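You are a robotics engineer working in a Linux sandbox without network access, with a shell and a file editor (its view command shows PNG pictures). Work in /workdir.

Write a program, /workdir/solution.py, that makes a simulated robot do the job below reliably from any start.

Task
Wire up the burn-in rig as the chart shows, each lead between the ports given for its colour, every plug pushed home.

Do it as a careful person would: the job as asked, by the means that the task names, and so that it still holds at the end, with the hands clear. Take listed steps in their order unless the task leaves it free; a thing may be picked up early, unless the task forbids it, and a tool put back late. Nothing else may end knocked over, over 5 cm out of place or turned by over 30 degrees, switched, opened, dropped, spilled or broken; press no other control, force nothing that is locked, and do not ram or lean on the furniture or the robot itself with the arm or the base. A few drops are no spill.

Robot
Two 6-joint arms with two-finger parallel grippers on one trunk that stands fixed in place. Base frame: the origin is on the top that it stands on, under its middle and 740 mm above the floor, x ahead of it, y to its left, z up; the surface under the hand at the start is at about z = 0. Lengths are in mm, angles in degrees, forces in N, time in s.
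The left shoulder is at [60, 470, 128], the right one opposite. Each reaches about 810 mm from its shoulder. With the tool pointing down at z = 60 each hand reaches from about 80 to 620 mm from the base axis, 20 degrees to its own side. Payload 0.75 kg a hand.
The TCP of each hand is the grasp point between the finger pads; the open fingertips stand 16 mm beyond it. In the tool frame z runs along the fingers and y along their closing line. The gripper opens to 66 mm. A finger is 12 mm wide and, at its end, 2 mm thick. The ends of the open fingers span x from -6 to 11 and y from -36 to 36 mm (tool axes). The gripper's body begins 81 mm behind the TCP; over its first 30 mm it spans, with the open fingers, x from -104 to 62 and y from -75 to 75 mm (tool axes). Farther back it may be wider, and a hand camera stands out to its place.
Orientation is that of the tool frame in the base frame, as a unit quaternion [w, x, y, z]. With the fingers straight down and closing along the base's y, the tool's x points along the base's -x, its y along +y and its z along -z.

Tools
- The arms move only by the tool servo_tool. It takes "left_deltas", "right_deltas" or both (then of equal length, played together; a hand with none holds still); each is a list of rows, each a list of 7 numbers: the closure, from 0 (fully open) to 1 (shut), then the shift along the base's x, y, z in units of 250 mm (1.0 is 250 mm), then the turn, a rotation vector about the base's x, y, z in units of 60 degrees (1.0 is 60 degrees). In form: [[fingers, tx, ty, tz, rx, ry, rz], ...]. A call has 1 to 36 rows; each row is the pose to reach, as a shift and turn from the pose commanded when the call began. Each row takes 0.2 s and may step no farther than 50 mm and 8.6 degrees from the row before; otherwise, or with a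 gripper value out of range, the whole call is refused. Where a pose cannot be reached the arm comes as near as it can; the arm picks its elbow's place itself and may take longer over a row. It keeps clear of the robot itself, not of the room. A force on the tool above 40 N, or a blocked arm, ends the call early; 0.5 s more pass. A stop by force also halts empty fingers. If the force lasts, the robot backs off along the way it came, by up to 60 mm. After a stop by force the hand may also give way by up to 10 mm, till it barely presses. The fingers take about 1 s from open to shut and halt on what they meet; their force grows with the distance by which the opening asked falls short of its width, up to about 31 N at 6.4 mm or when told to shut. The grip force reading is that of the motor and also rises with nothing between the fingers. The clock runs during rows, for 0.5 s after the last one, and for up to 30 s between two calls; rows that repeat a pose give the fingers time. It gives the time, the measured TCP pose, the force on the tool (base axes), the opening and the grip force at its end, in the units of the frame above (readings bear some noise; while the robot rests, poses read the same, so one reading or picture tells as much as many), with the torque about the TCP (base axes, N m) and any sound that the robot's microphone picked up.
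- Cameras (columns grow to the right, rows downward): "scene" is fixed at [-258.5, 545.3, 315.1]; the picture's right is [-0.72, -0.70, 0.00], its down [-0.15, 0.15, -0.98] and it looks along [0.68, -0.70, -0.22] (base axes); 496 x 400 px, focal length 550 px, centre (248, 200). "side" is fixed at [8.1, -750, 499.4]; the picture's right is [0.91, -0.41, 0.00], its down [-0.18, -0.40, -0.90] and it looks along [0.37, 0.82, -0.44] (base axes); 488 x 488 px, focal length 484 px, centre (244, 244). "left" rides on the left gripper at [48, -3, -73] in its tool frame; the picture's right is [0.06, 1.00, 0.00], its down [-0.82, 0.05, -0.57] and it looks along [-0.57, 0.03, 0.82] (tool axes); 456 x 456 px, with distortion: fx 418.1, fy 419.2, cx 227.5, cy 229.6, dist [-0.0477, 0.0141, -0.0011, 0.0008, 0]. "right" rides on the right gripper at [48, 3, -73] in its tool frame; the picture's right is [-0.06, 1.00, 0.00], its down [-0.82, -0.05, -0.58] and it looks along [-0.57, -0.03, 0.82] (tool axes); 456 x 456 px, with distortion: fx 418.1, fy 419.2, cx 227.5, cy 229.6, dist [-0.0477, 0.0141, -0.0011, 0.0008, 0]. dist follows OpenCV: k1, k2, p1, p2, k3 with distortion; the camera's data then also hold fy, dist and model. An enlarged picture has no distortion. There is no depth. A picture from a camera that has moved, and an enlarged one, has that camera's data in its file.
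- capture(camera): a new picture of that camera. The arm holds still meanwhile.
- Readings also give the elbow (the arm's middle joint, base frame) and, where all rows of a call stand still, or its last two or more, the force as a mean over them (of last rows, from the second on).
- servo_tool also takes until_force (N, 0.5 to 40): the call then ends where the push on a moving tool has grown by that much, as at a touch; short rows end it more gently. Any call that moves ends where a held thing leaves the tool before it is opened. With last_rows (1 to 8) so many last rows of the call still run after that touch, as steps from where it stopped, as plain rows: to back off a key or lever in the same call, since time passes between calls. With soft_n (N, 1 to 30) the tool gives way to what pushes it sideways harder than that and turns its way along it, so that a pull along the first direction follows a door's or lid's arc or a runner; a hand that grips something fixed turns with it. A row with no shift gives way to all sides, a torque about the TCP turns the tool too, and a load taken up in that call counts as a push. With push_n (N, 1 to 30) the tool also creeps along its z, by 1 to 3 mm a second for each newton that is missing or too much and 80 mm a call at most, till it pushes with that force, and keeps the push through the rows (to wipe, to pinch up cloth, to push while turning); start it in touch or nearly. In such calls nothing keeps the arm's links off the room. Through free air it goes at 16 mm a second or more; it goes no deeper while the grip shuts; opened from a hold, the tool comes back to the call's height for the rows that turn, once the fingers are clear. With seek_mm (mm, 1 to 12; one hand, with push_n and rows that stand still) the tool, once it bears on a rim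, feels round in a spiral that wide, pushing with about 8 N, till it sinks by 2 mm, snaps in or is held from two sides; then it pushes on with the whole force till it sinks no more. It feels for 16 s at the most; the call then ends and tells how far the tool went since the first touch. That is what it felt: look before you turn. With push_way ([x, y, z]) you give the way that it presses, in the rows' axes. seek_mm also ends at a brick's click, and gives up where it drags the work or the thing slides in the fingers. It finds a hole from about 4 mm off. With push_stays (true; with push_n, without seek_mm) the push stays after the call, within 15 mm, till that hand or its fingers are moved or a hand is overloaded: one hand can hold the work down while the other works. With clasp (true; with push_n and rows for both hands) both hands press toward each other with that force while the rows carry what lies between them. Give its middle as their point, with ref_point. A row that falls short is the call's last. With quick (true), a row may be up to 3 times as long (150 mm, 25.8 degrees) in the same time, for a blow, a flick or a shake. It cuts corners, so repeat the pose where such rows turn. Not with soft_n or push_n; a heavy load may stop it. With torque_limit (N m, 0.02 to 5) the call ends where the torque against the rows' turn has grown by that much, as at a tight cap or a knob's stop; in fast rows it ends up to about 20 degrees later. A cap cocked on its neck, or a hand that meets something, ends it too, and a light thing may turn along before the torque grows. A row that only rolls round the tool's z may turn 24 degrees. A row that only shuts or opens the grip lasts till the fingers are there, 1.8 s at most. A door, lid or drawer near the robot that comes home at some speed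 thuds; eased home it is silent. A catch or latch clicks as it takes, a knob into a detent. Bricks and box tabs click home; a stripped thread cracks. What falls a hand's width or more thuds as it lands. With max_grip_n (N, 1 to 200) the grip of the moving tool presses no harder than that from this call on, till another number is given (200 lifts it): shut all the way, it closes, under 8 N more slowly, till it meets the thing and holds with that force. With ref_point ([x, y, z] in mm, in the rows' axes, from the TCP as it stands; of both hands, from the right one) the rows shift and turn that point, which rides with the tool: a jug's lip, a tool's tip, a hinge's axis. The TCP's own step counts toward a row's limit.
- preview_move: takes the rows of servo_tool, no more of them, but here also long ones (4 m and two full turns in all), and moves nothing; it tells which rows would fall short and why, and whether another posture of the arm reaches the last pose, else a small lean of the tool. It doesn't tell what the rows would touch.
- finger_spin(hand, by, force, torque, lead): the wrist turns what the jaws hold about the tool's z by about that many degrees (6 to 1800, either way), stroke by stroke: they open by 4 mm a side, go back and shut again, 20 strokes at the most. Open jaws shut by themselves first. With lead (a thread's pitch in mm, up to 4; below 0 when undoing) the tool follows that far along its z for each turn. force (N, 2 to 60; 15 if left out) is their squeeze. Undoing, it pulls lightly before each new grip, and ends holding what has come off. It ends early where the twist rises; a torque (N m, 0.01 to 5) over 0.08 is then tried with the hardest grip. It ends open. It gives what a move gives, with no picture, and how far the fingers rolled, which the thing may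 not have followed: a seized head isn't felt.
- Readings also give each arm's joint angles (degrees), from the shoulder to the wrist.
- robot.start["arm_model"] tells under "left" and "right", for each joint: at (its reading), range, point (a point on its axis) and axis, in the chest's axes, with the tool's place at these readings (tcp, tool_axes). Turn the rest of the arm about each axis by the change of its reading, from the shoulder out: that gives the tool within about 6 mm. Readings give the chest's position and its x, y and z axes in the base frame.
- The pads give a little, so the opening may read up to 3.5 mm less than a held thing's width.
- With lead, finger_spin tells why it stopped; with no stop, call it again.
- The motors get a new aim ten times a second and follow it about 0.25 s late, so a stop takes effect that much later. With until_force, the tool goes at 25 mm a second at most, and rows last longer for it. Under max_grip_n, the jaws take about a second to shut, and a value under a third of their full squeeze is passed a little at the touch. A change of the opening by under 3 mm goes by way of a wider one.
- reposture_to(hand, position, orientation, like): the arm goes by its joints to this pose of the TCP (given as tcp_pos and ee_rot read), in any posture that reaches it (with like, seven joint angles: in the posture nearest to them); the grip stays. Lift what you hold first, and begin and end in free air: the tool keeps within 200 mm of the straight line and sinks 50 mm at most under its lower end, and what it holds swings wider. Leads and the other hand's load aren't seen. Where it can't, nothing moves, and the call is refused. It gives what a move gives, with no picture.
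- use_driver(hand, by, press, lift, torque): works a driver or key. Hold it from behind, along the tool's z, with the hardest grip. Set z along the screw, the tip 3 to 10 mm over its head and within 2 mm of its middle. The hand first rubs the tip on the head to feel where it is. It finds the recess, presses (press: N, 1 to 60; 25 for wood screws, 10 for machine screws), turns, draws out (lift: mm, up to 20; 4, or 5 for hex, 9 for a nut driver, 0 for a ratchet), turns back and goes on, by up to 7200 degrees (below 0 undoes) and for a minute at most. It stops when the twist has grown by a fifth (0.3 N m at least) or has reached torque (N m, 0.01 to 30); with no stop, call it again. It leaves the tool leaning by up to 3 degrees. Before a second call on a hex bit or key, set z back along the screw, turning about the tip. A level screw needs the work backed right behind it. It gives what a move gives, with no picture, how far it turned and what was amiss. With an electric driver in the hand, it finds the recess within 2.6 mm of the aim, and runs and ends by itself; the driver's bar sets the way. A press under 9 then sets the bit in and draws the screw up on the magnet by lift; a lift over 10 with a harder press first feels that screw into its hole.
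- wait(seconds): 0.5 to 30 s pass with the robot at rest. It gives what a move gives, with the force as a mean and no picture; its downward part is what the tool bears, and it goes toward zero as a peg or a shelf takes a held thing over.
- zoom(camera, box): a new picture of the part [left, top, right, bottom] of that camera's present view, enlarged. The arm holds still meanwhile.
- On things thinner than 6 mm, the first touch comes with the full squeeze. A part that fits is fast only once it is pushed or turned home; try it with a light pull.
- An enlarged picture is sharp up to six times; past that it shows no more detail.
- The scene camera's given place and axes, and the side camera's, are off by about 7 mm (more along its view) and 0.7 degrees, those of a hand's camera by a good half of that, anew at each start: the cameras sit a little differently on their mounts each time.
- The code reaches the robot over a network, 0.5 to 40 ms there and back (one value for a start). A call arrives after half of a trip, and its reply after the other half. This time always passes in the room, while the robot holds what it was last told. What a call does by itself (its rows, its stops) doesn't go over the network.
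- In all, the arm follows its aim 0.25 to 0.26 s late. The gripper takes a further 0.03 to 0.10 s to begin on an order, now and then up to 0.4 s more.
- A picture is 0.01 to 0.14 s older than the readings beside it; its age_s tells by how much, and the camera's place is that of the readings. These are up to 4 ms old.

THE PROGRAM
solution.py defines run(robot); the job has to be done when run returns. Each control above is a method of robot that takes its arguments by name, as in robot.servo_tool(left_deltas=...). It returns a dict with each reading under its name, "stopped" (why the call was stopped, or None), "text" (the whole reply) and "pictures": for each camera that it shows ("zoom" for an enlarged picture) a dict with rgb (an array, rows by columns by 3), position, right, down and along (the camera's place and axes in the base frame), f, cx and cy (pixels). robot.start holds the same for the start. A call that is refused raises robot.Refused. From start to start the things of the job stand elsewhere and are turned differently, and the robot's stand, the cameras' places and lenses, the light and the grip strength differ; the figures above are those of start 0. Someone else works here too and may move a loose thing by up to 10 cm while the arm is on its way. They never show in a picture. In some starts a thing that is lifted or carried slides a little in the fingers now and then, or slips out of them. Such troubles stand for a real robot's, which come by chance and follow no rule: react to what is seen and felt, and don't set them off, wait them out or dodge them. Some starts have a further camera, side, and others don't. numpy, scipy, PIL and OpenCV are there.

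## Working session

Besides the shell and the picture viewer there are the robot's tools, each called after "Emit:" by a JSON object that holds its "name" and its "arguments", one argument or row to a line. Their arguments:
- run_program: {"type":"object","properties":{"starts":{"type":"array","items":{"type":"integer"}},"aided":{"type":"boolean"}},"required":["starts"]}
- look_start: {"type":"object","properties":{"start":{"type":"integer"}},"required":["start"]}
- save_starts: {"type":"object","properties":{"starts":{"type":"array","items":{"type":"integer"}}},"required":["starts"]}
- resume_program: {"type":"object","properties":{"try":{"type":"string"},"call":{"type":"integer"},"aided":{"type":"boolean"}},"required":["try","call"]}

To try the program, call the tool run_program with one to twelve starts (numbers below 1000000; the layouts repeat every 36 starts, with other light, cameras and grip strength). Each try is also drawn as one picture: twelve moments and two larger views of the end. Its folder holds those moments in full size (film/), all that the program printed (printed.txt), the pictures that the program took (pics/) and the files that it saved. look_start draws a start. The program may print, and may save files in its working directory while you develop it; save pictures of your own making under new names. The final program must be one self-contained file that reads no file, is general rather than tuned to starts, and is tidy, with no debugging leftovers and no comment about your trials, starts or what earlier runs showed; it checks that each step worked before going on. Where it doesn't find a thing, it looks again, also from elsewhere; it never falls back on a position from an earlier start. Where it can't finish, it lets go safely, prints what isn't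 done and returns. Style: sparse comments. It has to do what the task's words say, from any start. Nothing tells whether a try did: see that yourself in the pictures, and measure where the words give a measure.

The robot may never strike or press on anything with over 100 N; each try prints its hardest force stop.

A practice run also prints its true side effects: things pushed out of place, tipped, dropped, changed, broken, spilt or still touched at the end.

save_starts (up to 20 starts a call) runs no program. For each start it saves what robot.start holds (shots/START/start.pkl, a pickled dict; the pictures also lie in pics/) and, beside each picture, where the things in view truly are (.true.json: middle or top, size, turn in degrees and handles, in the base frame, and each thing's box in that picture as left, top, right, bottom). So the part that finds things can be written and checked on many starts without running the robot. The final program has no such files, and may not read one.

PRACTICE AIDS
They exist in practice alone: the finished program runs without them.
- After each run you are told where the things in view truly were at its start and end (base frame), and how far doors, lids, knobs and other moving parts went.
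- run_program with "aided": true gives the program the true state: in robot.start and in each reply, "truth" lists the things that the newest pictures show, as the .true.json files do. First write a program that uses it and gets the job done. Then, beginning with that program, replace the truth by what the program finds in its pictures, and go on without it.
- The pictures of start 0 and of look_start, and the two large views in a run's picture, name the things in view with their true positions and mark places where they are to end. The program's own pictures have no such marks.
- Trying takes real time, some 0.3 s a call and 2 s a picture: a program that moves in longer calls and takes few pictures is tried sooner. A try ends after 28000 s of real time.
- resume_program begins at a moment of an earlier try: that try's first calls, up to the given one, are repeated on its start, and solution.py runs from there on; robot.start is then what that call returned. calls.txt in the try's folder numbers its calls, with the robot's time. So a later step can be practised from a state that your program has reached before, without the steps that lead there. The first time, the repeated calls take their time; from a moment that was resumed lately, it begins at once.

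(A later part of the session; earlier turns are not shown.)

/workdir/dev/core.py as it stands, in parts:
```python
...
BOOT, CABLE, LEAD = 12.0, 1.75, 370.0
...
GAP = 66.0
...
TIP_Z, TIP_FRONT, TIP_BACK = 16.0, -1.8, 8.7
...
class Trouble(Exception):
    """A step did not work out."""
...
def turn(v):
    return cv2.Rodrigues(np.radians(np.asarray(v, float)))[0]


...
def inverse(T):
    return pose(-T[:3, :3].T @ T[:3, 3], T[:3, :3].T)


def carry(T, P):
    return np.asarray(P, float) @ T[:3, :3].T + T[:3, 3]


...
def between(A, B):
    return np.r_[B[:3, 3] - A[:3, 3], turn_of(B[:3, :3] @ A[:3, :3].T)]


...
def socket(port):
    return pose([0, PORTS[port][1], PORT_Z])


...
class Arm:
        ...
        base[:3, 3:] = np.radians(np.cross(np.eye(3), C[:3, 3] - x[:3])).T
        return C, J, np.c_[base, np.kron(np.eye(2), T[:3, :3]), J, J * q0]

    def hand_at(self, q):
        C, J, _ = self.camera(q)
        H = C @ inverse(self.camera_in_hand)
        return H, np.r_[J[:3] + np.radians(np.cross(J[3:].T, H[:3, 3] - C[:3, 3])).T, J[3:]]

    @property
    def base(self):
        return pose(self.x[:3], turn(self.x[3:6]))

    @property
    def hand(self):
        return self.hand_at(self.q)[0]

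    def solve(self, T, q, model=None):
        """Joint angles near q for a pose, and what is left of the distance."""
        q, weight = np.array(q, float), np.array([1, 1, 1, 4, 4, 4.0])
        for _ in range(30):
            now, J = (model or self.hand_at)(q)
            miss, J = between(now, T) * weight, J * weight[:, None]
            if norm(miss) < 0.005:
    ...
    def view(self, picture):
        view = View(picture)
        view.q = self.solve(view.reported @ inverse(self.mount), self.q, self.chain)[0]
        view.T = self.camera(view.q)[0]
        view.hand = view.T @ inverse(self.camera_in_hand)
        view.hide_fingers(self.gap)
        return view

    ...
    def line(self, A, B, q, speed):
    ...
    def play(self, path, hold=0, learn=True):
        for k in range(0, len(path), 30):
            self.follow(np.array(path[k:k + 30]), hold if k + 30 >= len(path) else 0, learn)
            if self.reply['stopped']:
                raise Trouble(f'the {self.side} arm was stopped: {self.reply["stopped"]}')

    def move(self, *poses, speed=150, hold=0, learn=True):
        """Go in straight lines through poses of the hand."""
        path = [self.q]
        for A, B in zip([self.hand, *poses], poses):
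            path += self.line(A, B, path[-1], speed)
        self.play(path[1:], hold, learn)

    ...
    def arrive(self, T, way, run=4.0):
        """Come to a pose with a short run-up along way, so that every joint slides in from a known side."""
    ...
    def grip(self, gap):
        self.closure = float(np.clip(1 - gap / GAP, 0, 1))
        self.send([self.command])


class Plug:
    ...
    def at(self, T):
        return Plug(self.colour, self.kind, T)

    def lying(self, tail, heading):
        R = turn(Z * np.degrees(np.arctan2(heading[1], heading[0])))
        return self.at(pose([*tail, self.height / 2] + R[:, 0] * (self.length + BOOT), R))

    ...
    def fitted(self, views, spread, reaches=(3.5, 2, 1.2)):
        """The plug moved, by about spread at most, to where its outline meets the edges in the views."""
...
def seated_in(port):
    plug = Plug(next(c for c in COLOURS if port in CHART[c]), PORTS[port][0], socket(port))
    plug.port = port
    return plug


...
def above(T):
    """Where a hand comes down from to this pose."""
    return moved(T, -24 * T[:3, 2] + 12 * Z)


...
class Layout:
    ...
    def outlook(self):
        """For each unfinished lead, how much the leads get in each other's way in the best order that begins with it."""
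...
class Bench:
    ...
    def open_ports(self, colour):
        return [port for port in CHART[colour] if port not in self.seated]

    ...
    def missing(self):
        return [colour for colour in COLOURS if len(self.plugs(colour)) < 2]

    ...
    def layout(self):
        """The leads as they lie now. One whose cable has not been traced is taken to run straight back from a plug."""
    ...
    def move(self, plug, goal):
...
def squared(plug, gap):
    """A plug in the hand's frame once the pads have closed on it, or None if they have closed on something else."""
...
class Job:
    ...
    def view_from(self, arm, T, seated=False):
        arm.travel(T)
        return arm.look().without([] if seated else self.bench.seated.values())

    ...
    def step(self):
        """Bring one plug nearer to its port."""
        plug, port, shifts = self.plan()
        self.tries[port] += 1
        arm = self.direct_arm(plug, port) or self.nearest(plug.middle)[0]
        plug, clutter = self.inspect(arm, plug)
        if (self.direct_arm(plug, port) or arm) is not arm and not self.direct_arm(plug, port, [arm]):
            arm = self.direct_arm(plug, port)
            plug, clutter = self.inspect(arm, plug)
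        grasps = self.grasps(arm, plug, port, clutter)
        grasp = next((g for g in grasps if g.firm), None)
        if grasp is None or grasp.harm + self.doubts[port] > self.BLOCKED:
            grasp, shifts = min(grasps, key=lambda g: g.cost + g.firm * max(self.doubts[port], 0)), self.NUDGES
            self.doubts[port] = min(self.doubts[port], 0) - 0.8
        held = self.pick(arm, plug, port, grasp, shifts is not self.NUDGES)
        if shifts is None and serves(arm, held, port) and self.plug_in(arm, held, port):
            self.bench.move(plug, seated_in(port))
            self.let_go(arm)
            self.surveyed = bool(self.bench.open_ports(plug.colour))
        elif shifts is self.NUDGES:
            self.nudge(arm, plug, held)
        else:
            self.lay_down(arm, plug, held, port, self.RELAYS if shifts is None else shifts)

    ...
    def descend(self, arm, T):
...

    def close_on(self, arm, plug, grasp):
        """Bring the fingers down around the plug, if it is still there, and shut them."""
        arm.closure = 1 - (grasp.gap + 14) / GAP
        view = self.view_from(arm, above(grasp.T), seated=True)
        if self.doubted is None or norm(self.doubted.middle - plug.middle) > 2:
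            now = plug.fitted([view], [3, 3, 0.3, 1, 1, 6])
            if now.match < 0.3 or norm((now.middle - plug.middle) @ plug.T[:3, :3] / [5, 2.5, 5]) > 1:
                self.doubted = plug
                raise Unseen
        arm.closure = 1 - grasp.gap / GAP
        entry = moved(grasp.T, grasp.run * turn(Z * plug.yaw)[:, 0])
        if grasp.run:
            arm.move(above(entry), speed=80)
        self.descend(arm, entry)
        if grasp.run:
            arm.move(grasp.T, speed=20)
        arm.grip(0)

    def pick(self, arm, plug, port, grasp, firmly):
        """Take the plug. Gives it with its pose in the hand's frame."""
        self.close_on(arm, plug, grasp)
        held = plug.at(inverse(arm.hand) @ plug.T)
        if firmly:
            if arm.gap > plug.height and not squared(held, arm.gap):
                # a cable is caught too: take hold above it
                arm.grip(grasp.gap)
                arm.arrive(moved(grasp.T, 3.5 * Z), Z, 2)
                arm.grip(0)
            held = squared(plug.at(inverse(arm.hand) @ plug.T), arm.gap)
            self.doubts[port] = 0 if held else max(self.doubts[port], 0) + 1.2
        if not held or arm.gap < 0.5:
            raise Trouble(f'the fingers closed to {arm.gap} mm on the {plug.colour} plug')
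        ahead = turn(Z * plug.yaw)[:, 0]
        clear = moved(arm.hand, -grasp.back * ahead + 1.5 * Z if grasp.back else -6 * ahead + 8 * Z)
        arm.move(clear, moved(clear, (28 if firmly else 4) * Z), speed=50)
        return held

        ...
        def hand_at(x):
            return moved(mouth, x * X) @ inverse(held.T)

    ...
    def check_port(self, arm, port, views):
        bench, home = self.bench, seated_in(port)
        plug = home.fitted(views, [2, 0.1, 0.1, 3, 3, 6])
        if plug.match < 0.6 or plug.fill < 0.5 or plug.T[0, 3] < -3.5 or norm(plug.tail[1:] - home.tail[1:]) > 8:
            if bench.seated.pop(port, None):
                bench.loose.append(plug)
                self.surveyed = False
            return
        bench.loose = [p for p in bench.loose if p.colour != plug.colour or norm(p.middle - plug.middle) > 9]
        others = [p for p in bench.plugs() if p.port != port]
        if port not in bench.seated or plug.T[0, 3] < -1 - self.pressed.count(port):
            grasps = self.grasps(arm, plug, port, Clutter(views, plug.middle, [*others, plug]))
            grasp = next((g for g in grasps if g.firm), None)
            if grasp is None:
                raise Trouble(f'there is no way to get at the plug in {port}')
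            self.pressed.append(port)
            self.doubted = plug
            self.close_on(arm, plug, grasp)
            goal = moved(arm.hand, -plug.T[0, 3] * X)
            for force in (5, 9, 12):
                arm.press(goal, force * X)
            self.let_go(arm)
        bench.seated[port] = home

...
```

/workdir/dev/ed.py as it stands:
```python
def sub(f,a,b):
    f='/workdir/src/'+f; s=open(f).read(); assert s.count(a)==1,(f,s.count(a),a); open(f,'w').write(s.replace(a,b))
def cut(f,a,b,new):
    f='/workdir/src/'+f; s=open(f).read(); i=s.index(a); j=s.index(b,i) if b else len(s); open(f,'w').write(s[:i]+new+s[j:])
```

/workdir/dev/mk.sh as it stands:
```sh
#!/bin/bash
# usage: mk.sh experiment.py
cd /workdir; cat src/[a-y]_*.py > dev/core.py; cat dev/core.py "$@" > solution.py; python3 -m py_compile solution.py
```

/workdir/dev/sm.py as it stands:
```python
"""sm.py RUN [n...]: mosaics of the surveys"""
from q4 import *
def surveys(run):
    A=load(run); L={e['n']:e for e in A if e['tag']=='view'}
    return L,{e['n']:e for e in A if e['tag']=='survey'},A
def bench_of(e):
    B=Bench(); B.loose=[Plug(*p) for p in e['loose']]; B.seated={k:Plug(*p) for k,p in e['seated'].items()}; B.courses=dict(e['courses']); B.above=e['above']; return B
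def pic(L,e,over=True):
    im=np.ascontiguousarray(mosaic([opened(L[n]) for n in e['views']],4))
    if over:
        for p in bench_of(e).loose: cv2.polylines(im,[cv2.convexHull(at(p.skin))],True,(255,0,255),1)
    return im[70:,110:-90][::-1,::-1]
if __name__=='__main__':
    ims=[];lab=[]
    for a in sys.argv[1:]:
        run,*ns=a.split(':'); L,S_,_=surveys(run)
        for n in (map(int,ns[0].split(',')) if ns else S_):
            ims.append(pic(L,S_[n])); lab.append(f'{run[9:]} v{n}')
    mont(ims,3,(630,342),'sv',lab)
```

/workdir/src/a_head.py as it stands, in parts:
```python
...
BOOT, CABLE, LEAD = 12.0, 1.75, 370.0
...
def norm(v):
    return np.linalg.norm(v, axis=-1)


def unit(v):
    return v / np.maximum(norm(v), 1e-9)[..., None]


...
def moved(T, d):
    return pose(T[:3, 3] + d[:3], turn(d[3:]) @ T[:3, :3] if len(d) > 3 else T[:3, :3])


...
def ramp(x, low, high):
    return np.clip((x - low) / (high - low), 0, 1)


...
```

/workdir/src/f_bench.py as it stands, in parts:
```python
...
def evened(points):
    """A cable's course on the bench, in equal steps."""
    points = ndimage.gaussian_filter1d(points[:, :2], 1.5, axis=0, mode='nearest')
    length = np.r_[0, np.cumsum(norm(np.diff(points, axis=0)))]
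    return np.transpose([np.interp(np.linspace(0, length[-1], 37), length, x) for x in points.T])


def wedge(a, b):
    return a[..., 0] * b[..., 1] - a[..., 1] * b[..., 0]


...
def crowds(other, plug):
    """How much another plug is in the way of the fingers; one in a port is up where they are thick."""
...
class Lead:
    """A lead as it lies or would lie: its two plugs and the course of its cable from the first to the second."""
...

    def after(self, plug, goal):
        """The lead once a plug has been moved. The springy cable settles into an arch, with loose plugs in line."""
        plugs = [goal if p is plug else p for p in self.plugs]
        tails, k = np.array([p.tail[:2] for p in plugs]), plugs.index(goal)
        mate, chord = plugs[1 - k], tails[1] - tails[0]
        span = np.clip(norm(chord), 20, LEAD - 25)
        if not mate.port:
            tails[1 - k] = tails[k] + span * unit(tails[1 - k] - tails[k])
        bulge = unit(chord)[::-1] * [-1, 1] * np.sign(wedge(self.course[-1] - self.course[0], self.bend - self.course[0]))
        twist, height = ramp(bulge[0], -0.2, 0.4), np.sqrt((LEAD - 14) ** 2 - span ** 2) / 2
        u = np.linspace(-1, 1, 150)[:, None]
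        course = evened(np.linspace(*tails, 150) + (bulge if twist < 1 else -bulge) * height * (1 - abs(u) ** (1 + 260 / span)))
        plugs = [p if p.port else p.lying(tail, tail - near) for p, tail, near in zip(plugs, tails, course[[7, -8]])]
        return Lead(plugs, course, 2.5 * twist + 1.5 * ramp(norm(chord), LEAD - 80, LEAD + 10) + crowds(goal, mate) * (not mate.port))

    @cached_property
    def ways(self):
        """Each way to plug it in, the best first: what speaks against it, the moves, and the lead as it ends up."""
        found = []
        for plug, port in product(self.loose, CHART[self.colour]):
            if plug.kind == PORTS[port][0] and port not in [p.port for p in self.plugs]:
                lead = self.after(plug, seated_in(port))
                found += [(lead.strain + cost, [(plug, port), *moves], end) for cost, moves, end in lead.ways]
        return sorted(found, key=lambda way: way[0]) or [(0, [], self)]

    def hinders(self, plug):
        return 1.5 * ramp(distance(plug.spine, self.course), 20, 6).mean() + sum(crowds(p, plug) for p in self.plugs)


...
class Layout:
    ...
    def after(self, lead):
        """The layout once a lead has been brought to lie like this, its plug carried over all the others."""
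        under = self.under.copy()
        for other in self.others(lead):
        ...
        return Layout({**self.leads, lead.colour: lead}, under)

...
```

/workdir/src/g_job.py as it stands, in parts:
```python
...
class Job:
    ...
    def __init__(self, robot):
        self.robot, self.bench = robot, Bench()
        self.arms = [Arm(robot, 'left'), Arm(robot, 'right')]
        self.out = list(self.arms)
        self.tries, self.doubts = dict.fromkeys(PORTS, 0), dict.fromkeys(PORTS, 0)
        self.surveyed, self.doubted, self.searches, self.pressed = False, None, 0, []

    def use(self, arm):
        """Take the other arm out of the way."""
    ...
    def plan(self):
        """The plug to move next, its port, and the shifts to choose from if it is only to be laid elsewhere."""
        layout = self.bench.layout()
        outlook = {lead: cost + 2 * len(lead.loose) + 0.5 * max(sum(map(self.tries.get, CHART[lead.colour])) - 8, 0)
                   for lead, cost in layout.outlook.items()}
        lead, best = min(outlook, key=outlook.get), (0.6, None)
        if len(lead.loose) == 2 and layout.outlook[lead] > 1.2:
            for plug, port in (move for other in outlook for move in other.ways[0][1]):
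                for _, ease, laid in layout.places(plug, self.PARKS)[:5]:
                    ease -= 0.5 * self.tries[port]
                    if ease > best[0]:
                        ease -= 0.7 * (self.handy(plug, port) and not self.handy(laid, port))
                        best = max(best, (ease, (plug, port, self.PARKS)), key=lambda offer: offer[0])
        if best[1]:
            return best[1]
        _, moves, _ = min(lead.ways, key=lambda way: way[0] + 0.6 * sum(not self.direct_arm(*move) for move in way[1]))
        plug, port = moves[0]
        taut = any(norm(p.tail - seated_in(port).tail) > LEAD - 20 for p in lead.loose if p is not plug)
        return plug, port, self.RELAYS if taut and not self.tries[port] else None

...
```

```bash
cd /workdir/dev; cat > e1.py <<'EOF'
from ed import *
sub('g_job.py','''            for plug, port in (move for other in outlook for move in other.ways[0][1]):
''','''            for plug, port in (move for other in outlook for move in other.errands):
''')
sub('f_bench.py','''    def hinders(self, plug):''','''    @property
    def errands(self):
        """Each loose plug with the port that it had best go to."""
        (first, port), *rest = self.ways[0][1]
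        return [(plug, port if plug is first else rest[0][1]) for plug in self.loose]

    def hinders(self, plug):''')
sub('g_job.py','''        self.surveyed, self.doubted, self.searches, self.pressed = False, None, 0, []
''','''        self.surveyed, self.doubted, self.searches, self.pressed = False, None, 0, []
        self.chance = np.random.default_rng(0)
''')
EOF
python3 e1.py; ./mk.sh; time OMP_NUM_THREADS=1 python3 s5.py 0 2 3 10 23 30
```

```text
2 7.8: P-red(-114,89,9) P-red(-118,52,-5) bla[d1.9] bla[h0.9][d0.7] P-yel(-107,279,25)[h1.2] blu blu whi whi gre gre red red[h0.8] R-yel(-104,86,-14) yel yel | blayel 28s
0 2.7: P-gre(-115,-5,-17) R-red(-109,112,20) R-yel(-131,41,-44) yel yel bla bla[h1.1] red red[h1.5] blu blu[h0.6] whi whi gre gre[h1.1] | redgre 35s
10 2.0: P-bla(-73,124,-12) R-red(-83,52,2) red red[h1.0] blu blu gre!0.8 gre[h2.0] R-yel(-106,75,-41) yel yel bla bla[h0.7] whi whi | blared 11s
3 3.9: P-yel(-89,93,-18) bla bla[h0.9] red red gre gre[h1.3] yel R-yel(-92,-6,-42) yel blu blu[h1.3] whi whi | redyel redgre 18s
23 6.2: P-gre(-75,-36,-1) P-blu(-163,-95,20) P-bla(-104,235,23) red red blu blu[h1.2] whi whi[h0.7] gre gre R-yel(-111,68,-37) yel yel bla bla | redgre blugre 22s
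30 8.0: P-yel(-110,191,10) P-red(-64,13,-19) blu blu whi whi R-gre(-136,-78,-48) R-gre(-84,-20,-38) gre gre[h0.9] red red R-yel(-226,48,-48)[d0.6] P-bla(-146,274,25) yel yel bla bla | blared 42s
real	1m28.382s
user	2m34.296s
sys	0m0.238s
```

View /workdir/v/sv.png

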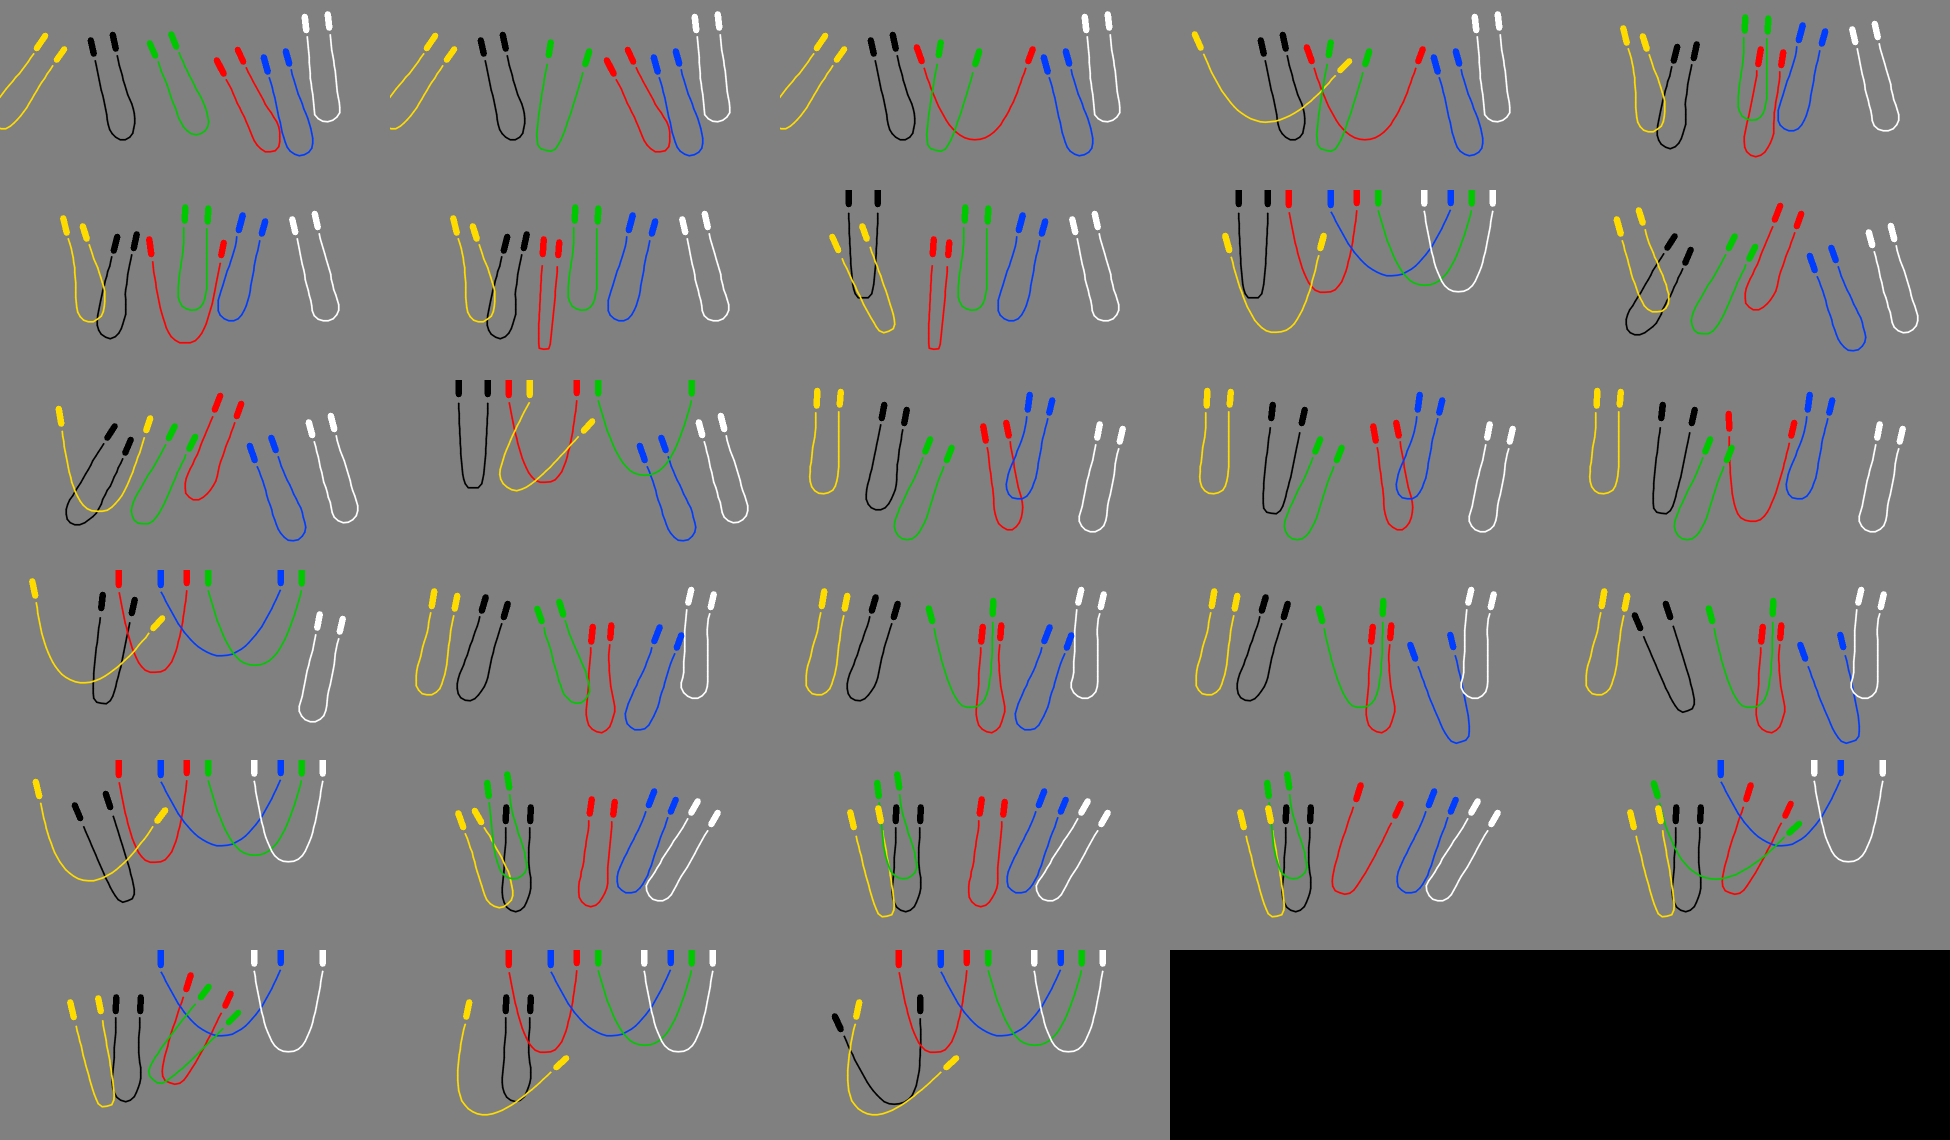

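```bash
cd /workdir/dev; cat > e1.py <<'EOF'
from ed import *
cut('f_bench.py','''    def after(self, plug, goal):
        """The lead once a plug''','''    @cached_property
    def ways''','''    def after(self, plug, goal):
        """The lead once a plug has been moved. The springy cable settles into an arch, with loose plugs in line."""
        plugs = [goal if p is plug else p for p in self.plugs]
        tails, k = np.array([p.tail[:2] for p in plugs]), plugs.index(goal)
        mate, chord = plugs[1 - k], tails[1] - tails[0]
        span = np.clip(norm(chord), 20, LEAD - 25)
        if not mate.port:
            tails[1 - k] = tails[k] + span * unit(tails[1 - k] - tails[k])
        side = np.sign(wedge(self.course[-1] - self.course[0], self.bend - self.course[0]))
        bulge = unit(chord)[::-1] * [-side, side]
        twist, height = ramp(bulge[0], -0.2, 0.4), np.sqrt((LEAD - 14) ** 2 - span ** 2) / 2
        rise = height * (1 - abs(np.linspace(-1, 1, 150)[:, None]) ** (1 + 260 / span))
        arch = evened(np.linspace(*tails, 150) + (bulge if twist < 1 else -bulge) * rise)
        sheared = self.course + np.linspace(*(tails - self.course[[0, -1]]), len(arch))
        course = sheared + (arch - sheared) * max(ramp(norm(goal.tail - plug.tail), 20, 120), bool(goal.port))
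        plugs = [p if p.port else p.lying(tail, tail - near) for p, tail, near in zip(plugs, tails, course[[7, -8]])]
        strain = 2.5 * twist + 1.5 * ramp(norm(chord), LEAD - 80, LEAD + 10) + (0 if mate.port else crowds(goal, mate))
        return Lead(plugs, course, strain)

''')
sub('g_job.py','(0.6, None)','(0.9, None)')
EOF
python3 e1.py; ./mk.sh; time OMP_NUM_THREADS=1 python3 s5.py $(seq 0 35) | sort -n
```

```text
0 2.7: P-gre(-115,55,18) R-red(-131,99,24) red red[h1.5] blu blu[h0.6] whi whi gre gre R-yel(-106,75,-32) yel yel bla bla[h1.1] | 12s
1 6.0: P-yel(-68,219,18) bla bla P-gre(-114,50,2) R-red(-49,51,5) red red whi whi[h1.1] blu blu gre gre R-yel(-64,94,5) yel yel | blayel 36s
2 7.8: P-gre(-83,71,12) bla[d1.9] bla[d0.7] red red[h1.2] blu blu whi whi gre gre R-yel(-85,-11,-32) yel[h0.7] yel | blayel redgre blugre 20s
3 3.9: P-yel(-89,93,-18) bla bla[h0.9] red red gre gre[h1.3] yel R-yel(-97,-10,-57) yel blu blu[h1.3] whi whi | redyel redgre 20s
4 4.3: whi!2.3 P-blu(-58,-173,17) P-red(-113,-15,25) gre gre R-yel(-203,30,-52) bla bla R-red(-111,74,24) red red yel yel blu blu[h1.0] | redgre 15s
5 3.0: P-yel(-85,290,-34) bla bla R-red(-111,105,23) red red P-gre(-62,-46,-7)[h0.7] blu blu[h0.7] whi whi[h0.8] gre gre R-yel(-133,74,-53) yel yel | blugre 26s
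6 2.7: blu blu P-red(-153,32,26) whi whi gre gre R-yel(-133,69,-16) yel yel[h1.5] bla bla[h0.8] R-red(-153,94,32) red red | redyel redgre 31s
7 3.4: P-yel(-106,168,7)[h1.1] bla bla red red blu blu whi whi gre!0.8 gre[h1.2] yel!1.1 yel | 17s
8 7.4: P-whi(-86,-228,2) bla[d0.9] bla blu[d2.2] blu[d1.4] whi whi gre gre[h1.0] R-red(-96,71,6) red red R-yel(-130,79,-14) yel yel | redblu redgre 28s
9 1.4: R-red(-60,28,9) blu blu R-gre(-196,-95,-35) red red R-yel(-157,59,-39) bla bla[h1.2] yel yel[h1.0] gre gre whi whi | 24s
10 2.0: P-yel(-71,283,-8) bla bla R-red(-83,70,9) red red[h1.0] blu blu gre!0.8 gre[h1.1] R-yel(-97,75,-39) yel yel whi whi | 10s
11 5.5: P-red(-125,78,9) P-yel(-153,271,-28) bla bla whi whi gre gre red red[h1.0] R-yel(-106,77,-25) yel yel blu blu | redgre 23s
12 8.5: P-bla(-95,126,-16) whi[d4.4] whi[h1.6][d4.4] gre gre P-red(-67,81,14)[h0.8] P-blu(-177,-252,-15)[h1.1] R-yel(-60,40,-28) yel yel bla bla red red blu blu[h1.4] | redyel bluwhi 22s
13 4.6: P-gre(-82,74,8) R-red(-190,135,34) blu blu[h0.7] gre gre[h0.8] R-yel(-81,83,-13) yel yel bla bla[h0.8] red red[h1.7] whi whi | blugre 36s
14 1.8: bla bla P-yel(-85,171,-23)[h1.3] gre gre red red blu blu R-yel(-182,9,-61) yel yel whi whi | 11s
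15 5.5: P-gre(-76,40,11) R-red(-183,176,63) red red whi[d2.2] whi[d1.4] gre gre R-yel(-154,59,-28) yel yel[h1.2] bla bla[h1.2] blu blu[h1.5] | blared 39s
16 4.3: P-gre(-49,211,13) R-red(-129,63,15) red red P-yel(-101,90,-6)[h1.7] yel yel whi whi blu blu R-gre(-199,-65,-67) R-gre(-101,-10,-55) bla bla gre gre[h2.4] | 30s
17 1.9: P-gre(-140,59,-32) red red blu blu gre gre R-yel(-117,77,-41) yel yel bla bla whi whi | 8s
18 8.7: P-whi(-203,-68,10) P-red(-148,-100,10) gre gre R-yel(-227,40,-54) bla bla red red[h1.2] yel NOGRASP | redgre 27s
19 2.6: whi whi blu blu[h0.7] P-gre(-75,-6,-17) red red gre!1.5 gre[h1.0] R-yel(-212,42,-45) bla bla yel yel | 15s
20 4.3: P-red(-123,-92,9) P-blu(-114,-166,-16) gre gre R-yel(-108,78,-21) yel yel bla bla R-red(-147,94,24) red red[h1.5] blu blu[h1.2] whi whi[h1.0] | redyel redgre 19s
21 3.0: P-red(-96,-15,12) bla bla[h0.9] gre gre red red R-yel(-159,60,-40) yel yel[h1.1] blu blu whi whi | redgre 22s
22 4.9: P-gre(-141,-30,-19) red red blu blu gre gre R-yel(-204,32,-51) yel yel bla bla[h1.2] whi whi | blared redgre 23s
23 6.2: P-gre(-75,-34,3) red red blu blu[h1.2] whi whi[h0.7] gre gre R-yel(-111,68,-37) yel yel bla[h0.7] bla | redgre blugre 21s
24 5.7: P-yel(-195,18,-20)[h1.0] red red gre gre[h1.6] yel yel bla bla R-blu(-221,28,62) blu blu[h1.2] whi whi | blared 26s
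25 7.2: P-yel(-128,230,4) P-red(-69,-15,13) bla bla[h2.7] gre gre blu[d0.9] blu[h1.0][d0.7] R-red(-68,92,18) red red R-yel(-165,67,-25) yel yel[h1.3] whi whi | redblu redgre 31s
26 4.0: P-blu(-57,-176,15) P-gre(-67,50,-11) R-yel(-123,32,-37) yel yel bla bla[h1.4] R-red(-210,32,67) red red[h1.4] gre gre[h1.4] blu blu[h1.2] whi whi | 32s
27 4.7: P-blu(-69,-185,-11) P-red(-62,-95,-4) gre gre R-yel(-123,82,-13)[h0.7] yel yel bla bla R-red(-113,118,33) red red blu blu[h1.3] whi whi | redyel redgre 32s
28 4.2: P-gre(-159,-67,-14) bla bla R-red(-72,41,4) red red gre gre R-yel(-67,96,7) yel yel blu blu whi whi | blayel redgre 32s
29 6.0: P-yel(-84,168,-13) P-red(-65,-62,-20) bla[h1.0] bla[d0.9] gre gre blu blu red red[h0.9] yel!1.4 yel whi whi | 14s
30 8.0: P-yel(-111,164,18) P-yel(-121,280,24) blu blu whi whi R-gre(-186,-97,-64) P-bla(-78,139,-10)[h1.7] R-gre(-167,59,7) bla bla red red gre gre R-yel(-202,34,-44) yel yel | 44s
31 8.7: P-gre(-71,174,7) P-bla(-78,123,12)[h0.7] red red[h0.9] R-yel(-130,72,-11) yel yel[h1.7] bla bla[h1.2] whi whi R-gre(-159,-63,-46) gre gre blu blu | blared redgre yelgre 32s
32 8.7: P-gre(-113,-88,-13) P-bla(-123,226,37)[d1.1] R-red(-59,67,6) red red blu blu gre gre[h0.8] R-yel(-109,68,-36) yel yel bla bla[h1.2] whi whi | redgre blugre 17s
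33 3.5: P-blu(-220,-145,1) P-blu(-229,-115,-0) bla bla[d0.7] red red whi whi gre gre R-yel(-180,12,-53) yel yel blu R-blu(-55,65,34) blu | 21s
34 2.0: bla bla blu blu whi whi gre gre red red[h1.4] yel yel | redyel 16s
35 4.0: P-blu(-133,-91,1) P-red(-136,-31,9) bla bla gre gre red red[h1.0] R-yel(-174,18,-40) yel yel blu blu whi whi | blugre 16s
real	7m10.151s
user	13m55.851s
sys	0m0.572s
```

```bash
cd /workdir/dev; cat > e1.py <<'EOF'
from ed import *
cut('g_job.py','''    def close_on(self, arm, plug, grasp):''','''        if not held or arm.gap < 0.5:''','''    def confirm(self, arm, plug, grasp):
        """Look from just above that the plug is still there, unless it has since been found in the same place."""
        arm.closure = 1 - (grasp.gap + 14) / GAP
        now = plug.fitted([self.view_from(arm, above(grasp.T), seated=True)], [3, 3, 0.3, 1, 1, 6])
        shifted = now.match < 0.3 or norm((now.middle - plug.middle) @ plug.T[:3, :3] / [5, 2.5, 5]) > 1
        if shifted and (self.doubted is None or norm(self.doubted.middle - plug.middle) > 2):
            self.doubted = plug
            raise Unseen

    def close_on(self, arm, plug, grasp):
        """Bring the fingers down around the plug and shut them."""
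        arm.closure = 1 - grasp.gap / GAP
        entry = moved(grasp.T, grasp.run * turn(Z * plug.yaw)[:, 0])
        if grasp.run:
            arm.move(above(entry), speed=80)
        self.descend(arm, entry)
        if grasp.run:
            arm.move(grasp.T, speed=20)
        arm.grip(0)

    def pick(self, arm, plug, port, grasp, firmly):
        """Take the plug. Gives it with its pose in the hand's frame."""
        self.confirm(arm, plug, grasp)
        self.doubts[port] = max(self.doubts[port], 0) + 1.2 if firmly else min(self.doubts[port], 0) - 0.8
        self.close_on(arm, plug, grasp)
        held = plug.at(inverse(arm.hand) @ plug.T)
        if firmly:
            if arm.gap > plug.height and not squared(held, arm.gap):
                # a cable is caught too: take hold above it
                arm.grip(grasp.gap)
                arm.arrive(moved(grasp.T, 3.5 * Z), Z, 2)
                arm.grip(0)
            held = squared(plug.at(inverse(arm.hand) @ plug.T), arm.gap)
            if held:
                self.doubts[port] = 0
''')
sub('g_job.py','''            self.doubts[port] = min(self.doubts[port], 0) - 0.8
        held = self.pick''','''        held = self.pick''')
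sub('g_job.py','''            self.pressed.append(port)
            self.doubted = plug
''','''            self.confirm(arm, plug, grasp)
            self.pressed.append(port)
''')
sub('c_arm.py','''                raise Trouble(f'the {self.side} arm was stopped: {self.reply["stopped"]}')
''','''                raise Trouble(f'the {self.side} arm was stopped: {self.reply["stopped"]}')
        if norm(between(self.hand, self.hand_at(path[-1])[0])[:3]) > 30:
            raise Trouble(f'the {self.side} arm fell short')
''')
EOF
python3 e1.py
cat > x_log.py <<'EOF'
import pickle, time, traceback
np.set_printoptions(linewidth=200, suppress=True, precision=1)
_N = [0]; _T0 = time.time(); _CLK = [0]; _JOB = []
def keep(tag, view=None, **kw):
    if view is not None:
        kw.update({k: view.__dict__[k] for k in ('size', 'f', 'c', 'dist', 'T', 'hand', 'q', 'reported')}, rgb=view.rgb.astype(np.uint8))
    with open('log.pkl', 'ab') as f: pickle.dump(dict(tag=tag, **kw), f)
def say(*a):
    with open('say.txt', 'a') as f: _print(f'[{_CLK[0]:.0f}s v{_N[0] - 1}]', *a, file=f)
_print = print
def print(*a):
    _print(*a); say('!!', *a)
    if isinstance(a[-1], Exception) and not isinstance(a[-1], Trouble): say(traceback.format_exc())
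def show(p): return f"{p.colour} {p.kind} {p.middle.round(1).tolist()} y{p.yaw:.0f} r{np.degrees(np.arctan2(p.T[2,1],p.T[2,2])):.0f} p{np.degrees(np.arcsin(p.T[2,0])):.0f} m{p.match:.2f} f{p.fill:.2f}"
def brief(p): return f"{p.colour[:3]}{p.kind[-1]}({p.middle[0]:.0f},{p.middle[1]:.0f},{p.yaw:.0f}{',EDGE' * bool(p.on_edge)}{f',m{p.score:.2f}' * bool(p.score < .65)})"
def gshow(g): return g and f"tilt {g.tilt} yaw {g.yaw:.0f} low {g.low:.1f} gap {g.gap:.1f} run {g.run} back {g.back} cost {g.cost:.1f} harm {g.harm:.1f}{' BOOT' * (not g.firm)}"
def dump(ps): return [(p.colour, p.kind, p.T) for p in ps]
def hook(cls, name, before=None, after=None):
    f = getattr(cls, name)
    def g(self, *a, **k):
        if before: before(self, *a, **k)
        try: r = f(self, *a, **k)
        except Unseen:
            if name in ('inspect', 'confirm'): say('!! unseen in', name)
            raise
        if after: after(self, r, *a, **k)
        return r
    setattr(cls, name, g)
def _look(self, v, *a, **k):
    v.n = _N[0]; keep('view', v, n=_N[0], gap=self.gap, side=self.side, seated=dump(_JOB[0].bench.seated.values())); _N[0] += 1
hook(Job, '__init__', after=lambda s, r, *a: _JOB.append(s))
hook(Arm, 'look', after=_look)
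def _sent(self, r, *a, **k):
    _CLK[0] = self.reply['clock']; self.force = np.array(self.reply[self.side + '_ft_force'])
    extra = [t for t in self.reply['text'].split('\n') if t and not t.startswith(('left', 'right', 'chest', 'clock', 'truth'))]
    if extra or self.reply['stopped']: say('  text', self.reply['stopped'], extra)
    if norm(self.force) > 30: say('  force', self.force)
    if time.time() - _T0 > 5400: raise SystemExit('too long')
hook(Arm, 'send', after=_sent)
hook(Arm, 'find_fingers', after=lambda s, r, *a: r or say('!! fingers', r))
hook(Arm, 'grip', after=lambda s, r, gap, **k: gap or say('  grip', s.gap, 'low', carry(s.hand, [TIP_BACK, 0, TIP_Z])[2].round(1)))
_H = [None, None]
hook(Arm, 'press', after=lambda s, r, T, F: say('  press', norm(F), _H[0] and between(socket(_H[1]), s.hand @ _H[0].T), s.force))
def _arms(s): keep('arms', arms=[{k: v for k, v in a.__dict__.items() if k not in ('robot', 'reply')} for a in s.arms])
hook(Job, 'begin', after=lambda s, r: (say('begin', s.arms[0].x[:3]), _arms(s)))
def _surv(s, r, *a):
    say('survey', *map(brief, s.bench.loose), *(['!! missing', s.bench.missing()] if s.bench.missing() else []))
    say('  under', *[f'{a[:3]}<{b[:3]}:{n:.0f}/{c}' for (a, b), (n, c) in s.bench.under.items() if c and (s.bench.open_ports(a) or s.bench.open_ports(b))])
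    keep('survey', n=_N[0] - 1, views=[v.n for v in r], loose=dump(s.bench.loose), seated=dict(zip(s.bench.seated, dump(s.bench.seated.values()))), courses=s.bench.courses, under=s.bench.under, tries=s.tries)
hook(Job, 'survey', after=_surv)
hook(Clutter, '__init__', after=lambda s, r, views, *a: setattr(s, 'views', views))
def _inspected(s, r, arm, plug):
    plug, c = r
    say('  seen', arm.side, show(plug))
    keep('clutter', n=_N[0] - 1, views=[v.n for v in c.views], points=c.points, colours=c.colours, plugs=dump(c.plugs), target=c.plugs.index(plug))
hook(Job, 'inspect', after=_inspected)
hook(Job, 'confirm')
hook(Job, 'plan', after=lambda s, r: say('PLAN', brief(r[0]), r[1], {id(None): '', id(s.PARKS): 'park', id(s.RELAYS): 'relay'}[id(r[2])], f'outlook {min(s.bench.layout().outlook.values()):.1f} real {time.time() - _T0:.0f}'))
hook(Job, 'pick', before=lambda s, arm, plug, port, g, firm: say('  pick', gshow(g)))
hook(Job, 'descend', after=lambda s, r, arm, T, *a: say('  down', T[:3, 3], between(T, arm.hand), arm.force))
def _inh0(s, arm, held): _H[0] = held; held.was = held.T
def _inh(s, r, arm, held):
    d = between(np.eye(4), inverse(held.was) @ held.T)
    say('  in hand', d, '!! unsure' * (r is None), '!! slid' * bool(norm(d[:3]) > 3))
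    keep('inhand', n=_N[0] - 1, colour=held.colour, kind=held.kind, before=held.was, after=held.T)
hook(Job, 'in_hand', before=_inh0, after=_inh)
def _pin(s, arm, held, port): _H[:] = held, port
hook(Job, 'push', after=lambda s, r, *a: r or say('  !! push failed'))
hook(Job, 'plug_in', before=_pin, after=lambda s, r, arm, held, port: say('  SEATED' if r else '  !! NOT SEATED', port, len(s.bench.seated) + r))
hook(Bench, 'move', after=lambda s, r, plug, goal: goal.port or say('  LAY', brief(goal)))
hook(Job, 'nudge', before=lambda s, arm, plug, *a: say('  NUDGE'))
hook(Job, 'check', before=lambda s: say('check'), after=lambda s, r, *a: say('checked', r))
def _cp(s, arm, port, views):
    p = seated_in(port).fitted(views, [2, 0.1, 0.1, 3, 3, 6]); _H[0] = None
    keep('check', n=_N[0] - 1, port=port, views=[v.n for v in views])
    say('  port', port, f'x {p.T[0, 3]:.2f} m{p.match:.2f} f{p.fill:.2f}', '!!' * bool(p.T[0, 3] < -0.8 or p.match < 0.7))
hook(Job, 'check_port', before=_cp)
_run = run
def run(robot):
    try: _run(robot)
    except SystemExit: say('!! too long')
    except BaseException:
        say('!!', traceback.format_exc()); raise
    say('END real', round(time.time() - _T0))
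EOF
sed -i "s/; B.above=e\['above'\]/; B.under=e.get('under',B.under)/; s/B.seated={k:Plug(\*p) for k,p in e\['seated'\].items()}/B.seated={k:seated_in(k) for k in e['seated']}/" sm.py
sed -i 's/\\|  down "/\\|  down \\|  port [^!]*$"/' lg.sh; cat lg.sh; ./mk.sh dev/x_log.py; python3 -m pyflakes core.py 2>&1 | head; df -h /workdir | tail -1; du -sh /workdir/runs
```

```text
#!/bin/bash
# lg.sh RUN from to
awk -v a=${2:-0} -v b=${3:-99999} '{t=substr($1,2)+0} t>=a && t<=b' /workdir/runs/$1/say.txt | sed "s/, 'stops so far[^']*'//; s/(the readings are.*//; s/; the commanded pose.*//" | grep -v "press\|in hand \[[^!]*$\|text None \['stops\|text None \['heard: snap'\]\|  down \|  port [^!]*$" | cut -c1-200 | uniq -f2
python3.13: No module named pyflakes
/dev/vda        252G  6.6G   75G   9% /
4.9G	/workdir/runs
```

Emit:
{"name": "run_program", "arguments": {
  "starts": [2,3,10,30],
  "aided": true
}}

```text
start 2: the program ran to its end; ended at 3583 s after 2273 calls; force stops 0; side effects: none; picture: runs/017_start2/film.png
truly, at the start (base frame, mm): black lead middle [203.0, 78.0, 3.0]; black plug middle [316.0, 75.0, 6.0], turned -105.0 degrees; black plug middle [321.0, 36.0, 6.0], turned -102.0 degrees; red lead middle [190.0, -97.0, 3.0]; red plug middle [311.0, -93.0, 5.0], turned -99.0 degrees; red plug middle [305.0, -138.0, 5.0], turned -99.0 degrees; yellow lead middle [233.0, 133.0, 3.0]; yellow plug middle [353.0, 179.0, 5.0], turned -74.0 degrees; yellow plug middle [338.0, 139.0, 5.0], turned -70.0 degrees; blue lead middle [237.0, -169.0, 2.0]; blue plug middle [357.0, -176.0, 5.0], turned -104.0 degrees; blue plug middle [347.0, -220.0, 5.0], turned -104.0 degrees; green lead middle [258.0, -80.0, 2.0]; green plug middle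 [379.0, -63.0, 5.0], turned -93.0 degrees; green plug middle [376.0, -109.0, 5.0], turned -93.0 degrees; white lead middle [242.0, -330.0, 2.0]
truly, at the end (base frame, mm): black lead middle [366.0, 54.0, 19.0]; black plug middle [410.0, 168.0, 24.0], turned 108.0 degrees; black plug middle [411.0, 111.0, 24.0], turned -90.0 degrees; red lead middle [295.0, 2.0, 9.0]; red plug middle [409.0, 69.0, 23.0], turned -90.0 degrees; red plug middle [410.0, -67.0, 25.0], turned -91.0 degrees; yellow lead middle [348.0, -40.0, 35.0]; yellow plug middle [409.0, 27.0, 24.0], turned -90.0 degrees; yellow plug middle [410.0, -159.0, 24.0], turned -91.0 degrees; blue lead middle [314.0, -145.0, 12.0]; blue plug middle [409.0, -15.0, 24.0], turned -89.0 degrees; blue plug middle [410.0, -254.0, 24.0], turned -90.0 degrees; green lead middle [320.0, -179.0, 16.0]; green plug middle [413.0, -296.0, 24.0], turned -90.0 degrees; green plug middle [413.0, -109.0, 24.0], turned -90.0 degrees; white lead middle [295.0, -269.0, 10.0]
Trying again: the fingers closed to 0.0 mm on the green plug
Trying again: the fingers closed to 0.0 mm on the green plug
Trying again: the right arm was stopped: stopped in row 2 (right hand): the held thing left the tool; the commanded pose is now the measured one

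start 3: the program ran to its end; ended at 1717 s after 1037 calls; force stops 0; side effects: none; picture: runs/017_start3/film.png
truly, at the start (base frame, mm): black lead middle [252.0, 173.0, 4.0]; black plug middle [369.0, 133.0, 6.0], turned -122.0 degrees; black plug middle [341.0, 99.0, 6.0], turned -113.0 degrees; red lead middle [309.0, -59.0, 2.0]; red plug middle [428.0, -79.0, 5.0], turned -111.0 degrees; red plug middle [413.0, -122.0, 5.0], turned -111.0 degrees; yellow lead middle [299.0, 182.0, 4.0]; yellow plug middle [401.0, 241.0, 5.0], turned -76.0 degrees; yellow plug middle [419.0, 197.0, 5.0], turned -71.0 degrees; blue lead middle [226.0, -209.0, 2.0]; blue plug middle [328.0, -146.0, 5.0], turned -69.0 degrees; blue plug middle [346.0, -188.0, 5.0], turned -69.0 degrees; green lead middle [254.0, 44.0, 2.0]; green plug middle [371.0, 11.0, 5.0], turned -117.0 degrees; green plug middle [350.0, -31.0, 5.0], turned -117.0 degrees; white lead middle [268.0, -317.0, 2.0]
truly, at the end (base frame, mm): black lead middle [395.0, 165.0, 14.0]; black plug middle [461.0, 220.0, 24.0], turned -89.0 degrees; black plug middle [460.0, 161.0, 24.0], turned -90.0 degrees; red lead middle [352.0, 25.0, 8.0]; red plug middle [459.0, 119.0, 24.0], turned -90.0 degrees; red plug middle [460.0, -17.0, 24.0], turned -89.0 degrees; yellow lead middle [395.0, 35.0, 17.0]; yellow plug middle [459.0, 78.0, 24.0], turned -90.0 degrees; yellow plug middle [460.0, -108.0, 24.0], turned -93.0 degrees; blue lead middle [361.0, -93.0, 12.0]; blue plug middle [459.0, 35.0, 24.0], turned -90.0 degrees; blue plug middle [460.0, -204.0, 24.0], turned -90.0 degrees; green lead middle [362.0, -125.0, 12.0]; green plug middle [464.0, -59.0, 24.0], turned -90.0 degrees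; green plug middle [464.0, -246.0, 24.0], turned -90.0 degrees; white lead middle [345.0, -217.0, 12.0]
Trying again: the fingers closed to 0.0 mm on the yellow plug
Trying again: the left arm was stopped: stopped in row 3 (left hand): the held thing left the tool; the commanded pose is now the measured one
Trying again: the fingers closed to 0.0 mm on the yellow plug

start 10: the program ran to its end; ended at 1333 s after 837 calls; force stops 0; side effects: none; picture: runs/017_start10/film.png
truly, at the start (base frame, mm): black lead middle [290.0, 99.0, 2.0]; black plug middle [410.0, 101.0, 6.0], turned -100.0 degrees; black plug middle [402.0, 56.0, 6.0], turned -100.0 degrees; red lead middle [254.0, -143.0, 3.0]; red plug middle [368.0, -101.0, 5.0], turned -81.0 degrees; red plug middle [375.0, -147.0, 5.0], turned -80.0 degrees; yellow lead middle [320.0, 216.0, 2.0]; yellow plug middle [437.0, 233.0, 5.0], turned -93.0 degrees; yellow plug middle [435.0, 187.0, 5.0], turned -93.0 degrees; blue lead middle [310.0, -186.0, 2.0]; blue plug middle [431.0, -191.0, 5.0], turned -98.0 degrees; blue plug middle [421.0, -235.0, 5.0], turned -104.0 degrees; green lead middle [225.0, 32.0, 2.0]; green plug middle [345.0, 9.0, 5.0], turned -112.0 degrees; green plug middle [328.0, -33.0, 5.0], turned -112.0 degrees; white lead middle [251.0, -330.0, 2.0]
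truly, at the end (base frame, mm): black lead middle [343.0, 142.0, 11.0]; black plug middle [461.0, 170.0, 24.0], turned -90.0 degrees; black plug middle [460.0, 111.0, 24.0], turned -90.0 degrees; red lead middle [348.0, -17.0, 10.0]; red plug middle [459.0, 69.0, 24.0], turned -90.0 degrees; red plug middle [460.0, -67.0, 24.0], turned -90.0 degrees; yellow lead middle [352.0, -65.0, 14.0]; yellow plug middle [459.0, 27.0, 24.0], turned -90.0 degrees; yellow plug middle [460.0, -159.0, 24.0], turned -90.0 degrees; blue lead middle [358.0, -135.0, 11.0]; blue plug middle [459.0, -15.0, 24.0], turned -89.0 degrees; blue plug middle [460.0, -253.0, 24.0], turned -93.0 degrees; green lead middle [354.0, -195.0, 11.0]; green plug middle [463.0, -109.0, 24.0], turned -90.0 degrees; green plug middle [464.0, -296.0, 24.0], turned -90.0 degrees; white lead middle [345.0, -267.0, 11.0]
Trying again: the fingers closed to 3.2 mm on the green plug

start 30: the program ran to its end; ended at 1742 s after 1060 calls; force stops 0; side effects: none; picture: runs/017_start30/film.png
truly, at the start (base frame, mm): black lead middle [248.0, 103.0, 3.0]; black plug middle [366.0, 125.0, 6.0], turned -90.0 degrees; black plug middle [366.0, 76.0, 6.0], turned -91.0 degrees; red lead middle [261.0, -54.0, 2.0]; red plug middle [381.0, -45.0, 5.0], turned -97.0 degrees; red plug middle [376.0, -91.0, 5.0], turned -97.0 degrees; yellow lead middle [249.0, 155.0, 3.0]; yellow plug middle [353.0, 217.0, 5.0], turned -70.0 degrees; yellow plug middle [359.0, 183.0, 5.0], turned -59.0 degrees; blue lead middle [280.0, -144.0, 2.0]; blue plug middle [398.0, -167.0, 5.0], turned -112.0 degrees; blue plug middle [381.0, -210.0, 5.0], turned -112.0 degrees; green lead middle [308.0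, 121.0, 3.0]; green plug middle [418.0, 162.0, 5.0], turned -83.0 degrees; green plug middle [434.0, 121.0, 5.0], turned -83.0 degrees; white lead middle [264.0, -212.0, 2.0]
truly, at the end (base frame, mm): black lead middle [349.0, 184.0, 11.0]; black plug middle [461.0, 161.0, 24.0], turned -90.0 degrees; black plug middle [460.0, 220.0, 23.0], turned -89.0 degrees; red lead middle [357.0, 25.0, 11.0]; red plug middle [459.0, 119.0, 24.0], turned -89.0 degrees; red plug middle [460.0, -17.0, 24.0], turned -90.0 degrees; yellow lead middle [351.0, -17.0, 13.0]; yellow plug middle [458.0, 77.0, 24.0], turned -89.0 degrees; yellow plug middle [460.0, -109.0, 24.0], turned -91.0 degrees; blue lead middle [368.0, -64.0, 9.0]; blue plug middle [459.0, 35.0, 24.0], turned -90.0 degrees; blue plug middle [460.0, -204.0, 24.0], turned -91.0 degrees; green lead middle [353.0, -154.0, 12.0]; green plug middle [463.0, -59.0, 24.0], turned -90.0 degrees; green plug middle [464.0, -246.0, 24.0], turned -90.0 degrees; white lead middle [345.0, -216.0, 10.0]
```

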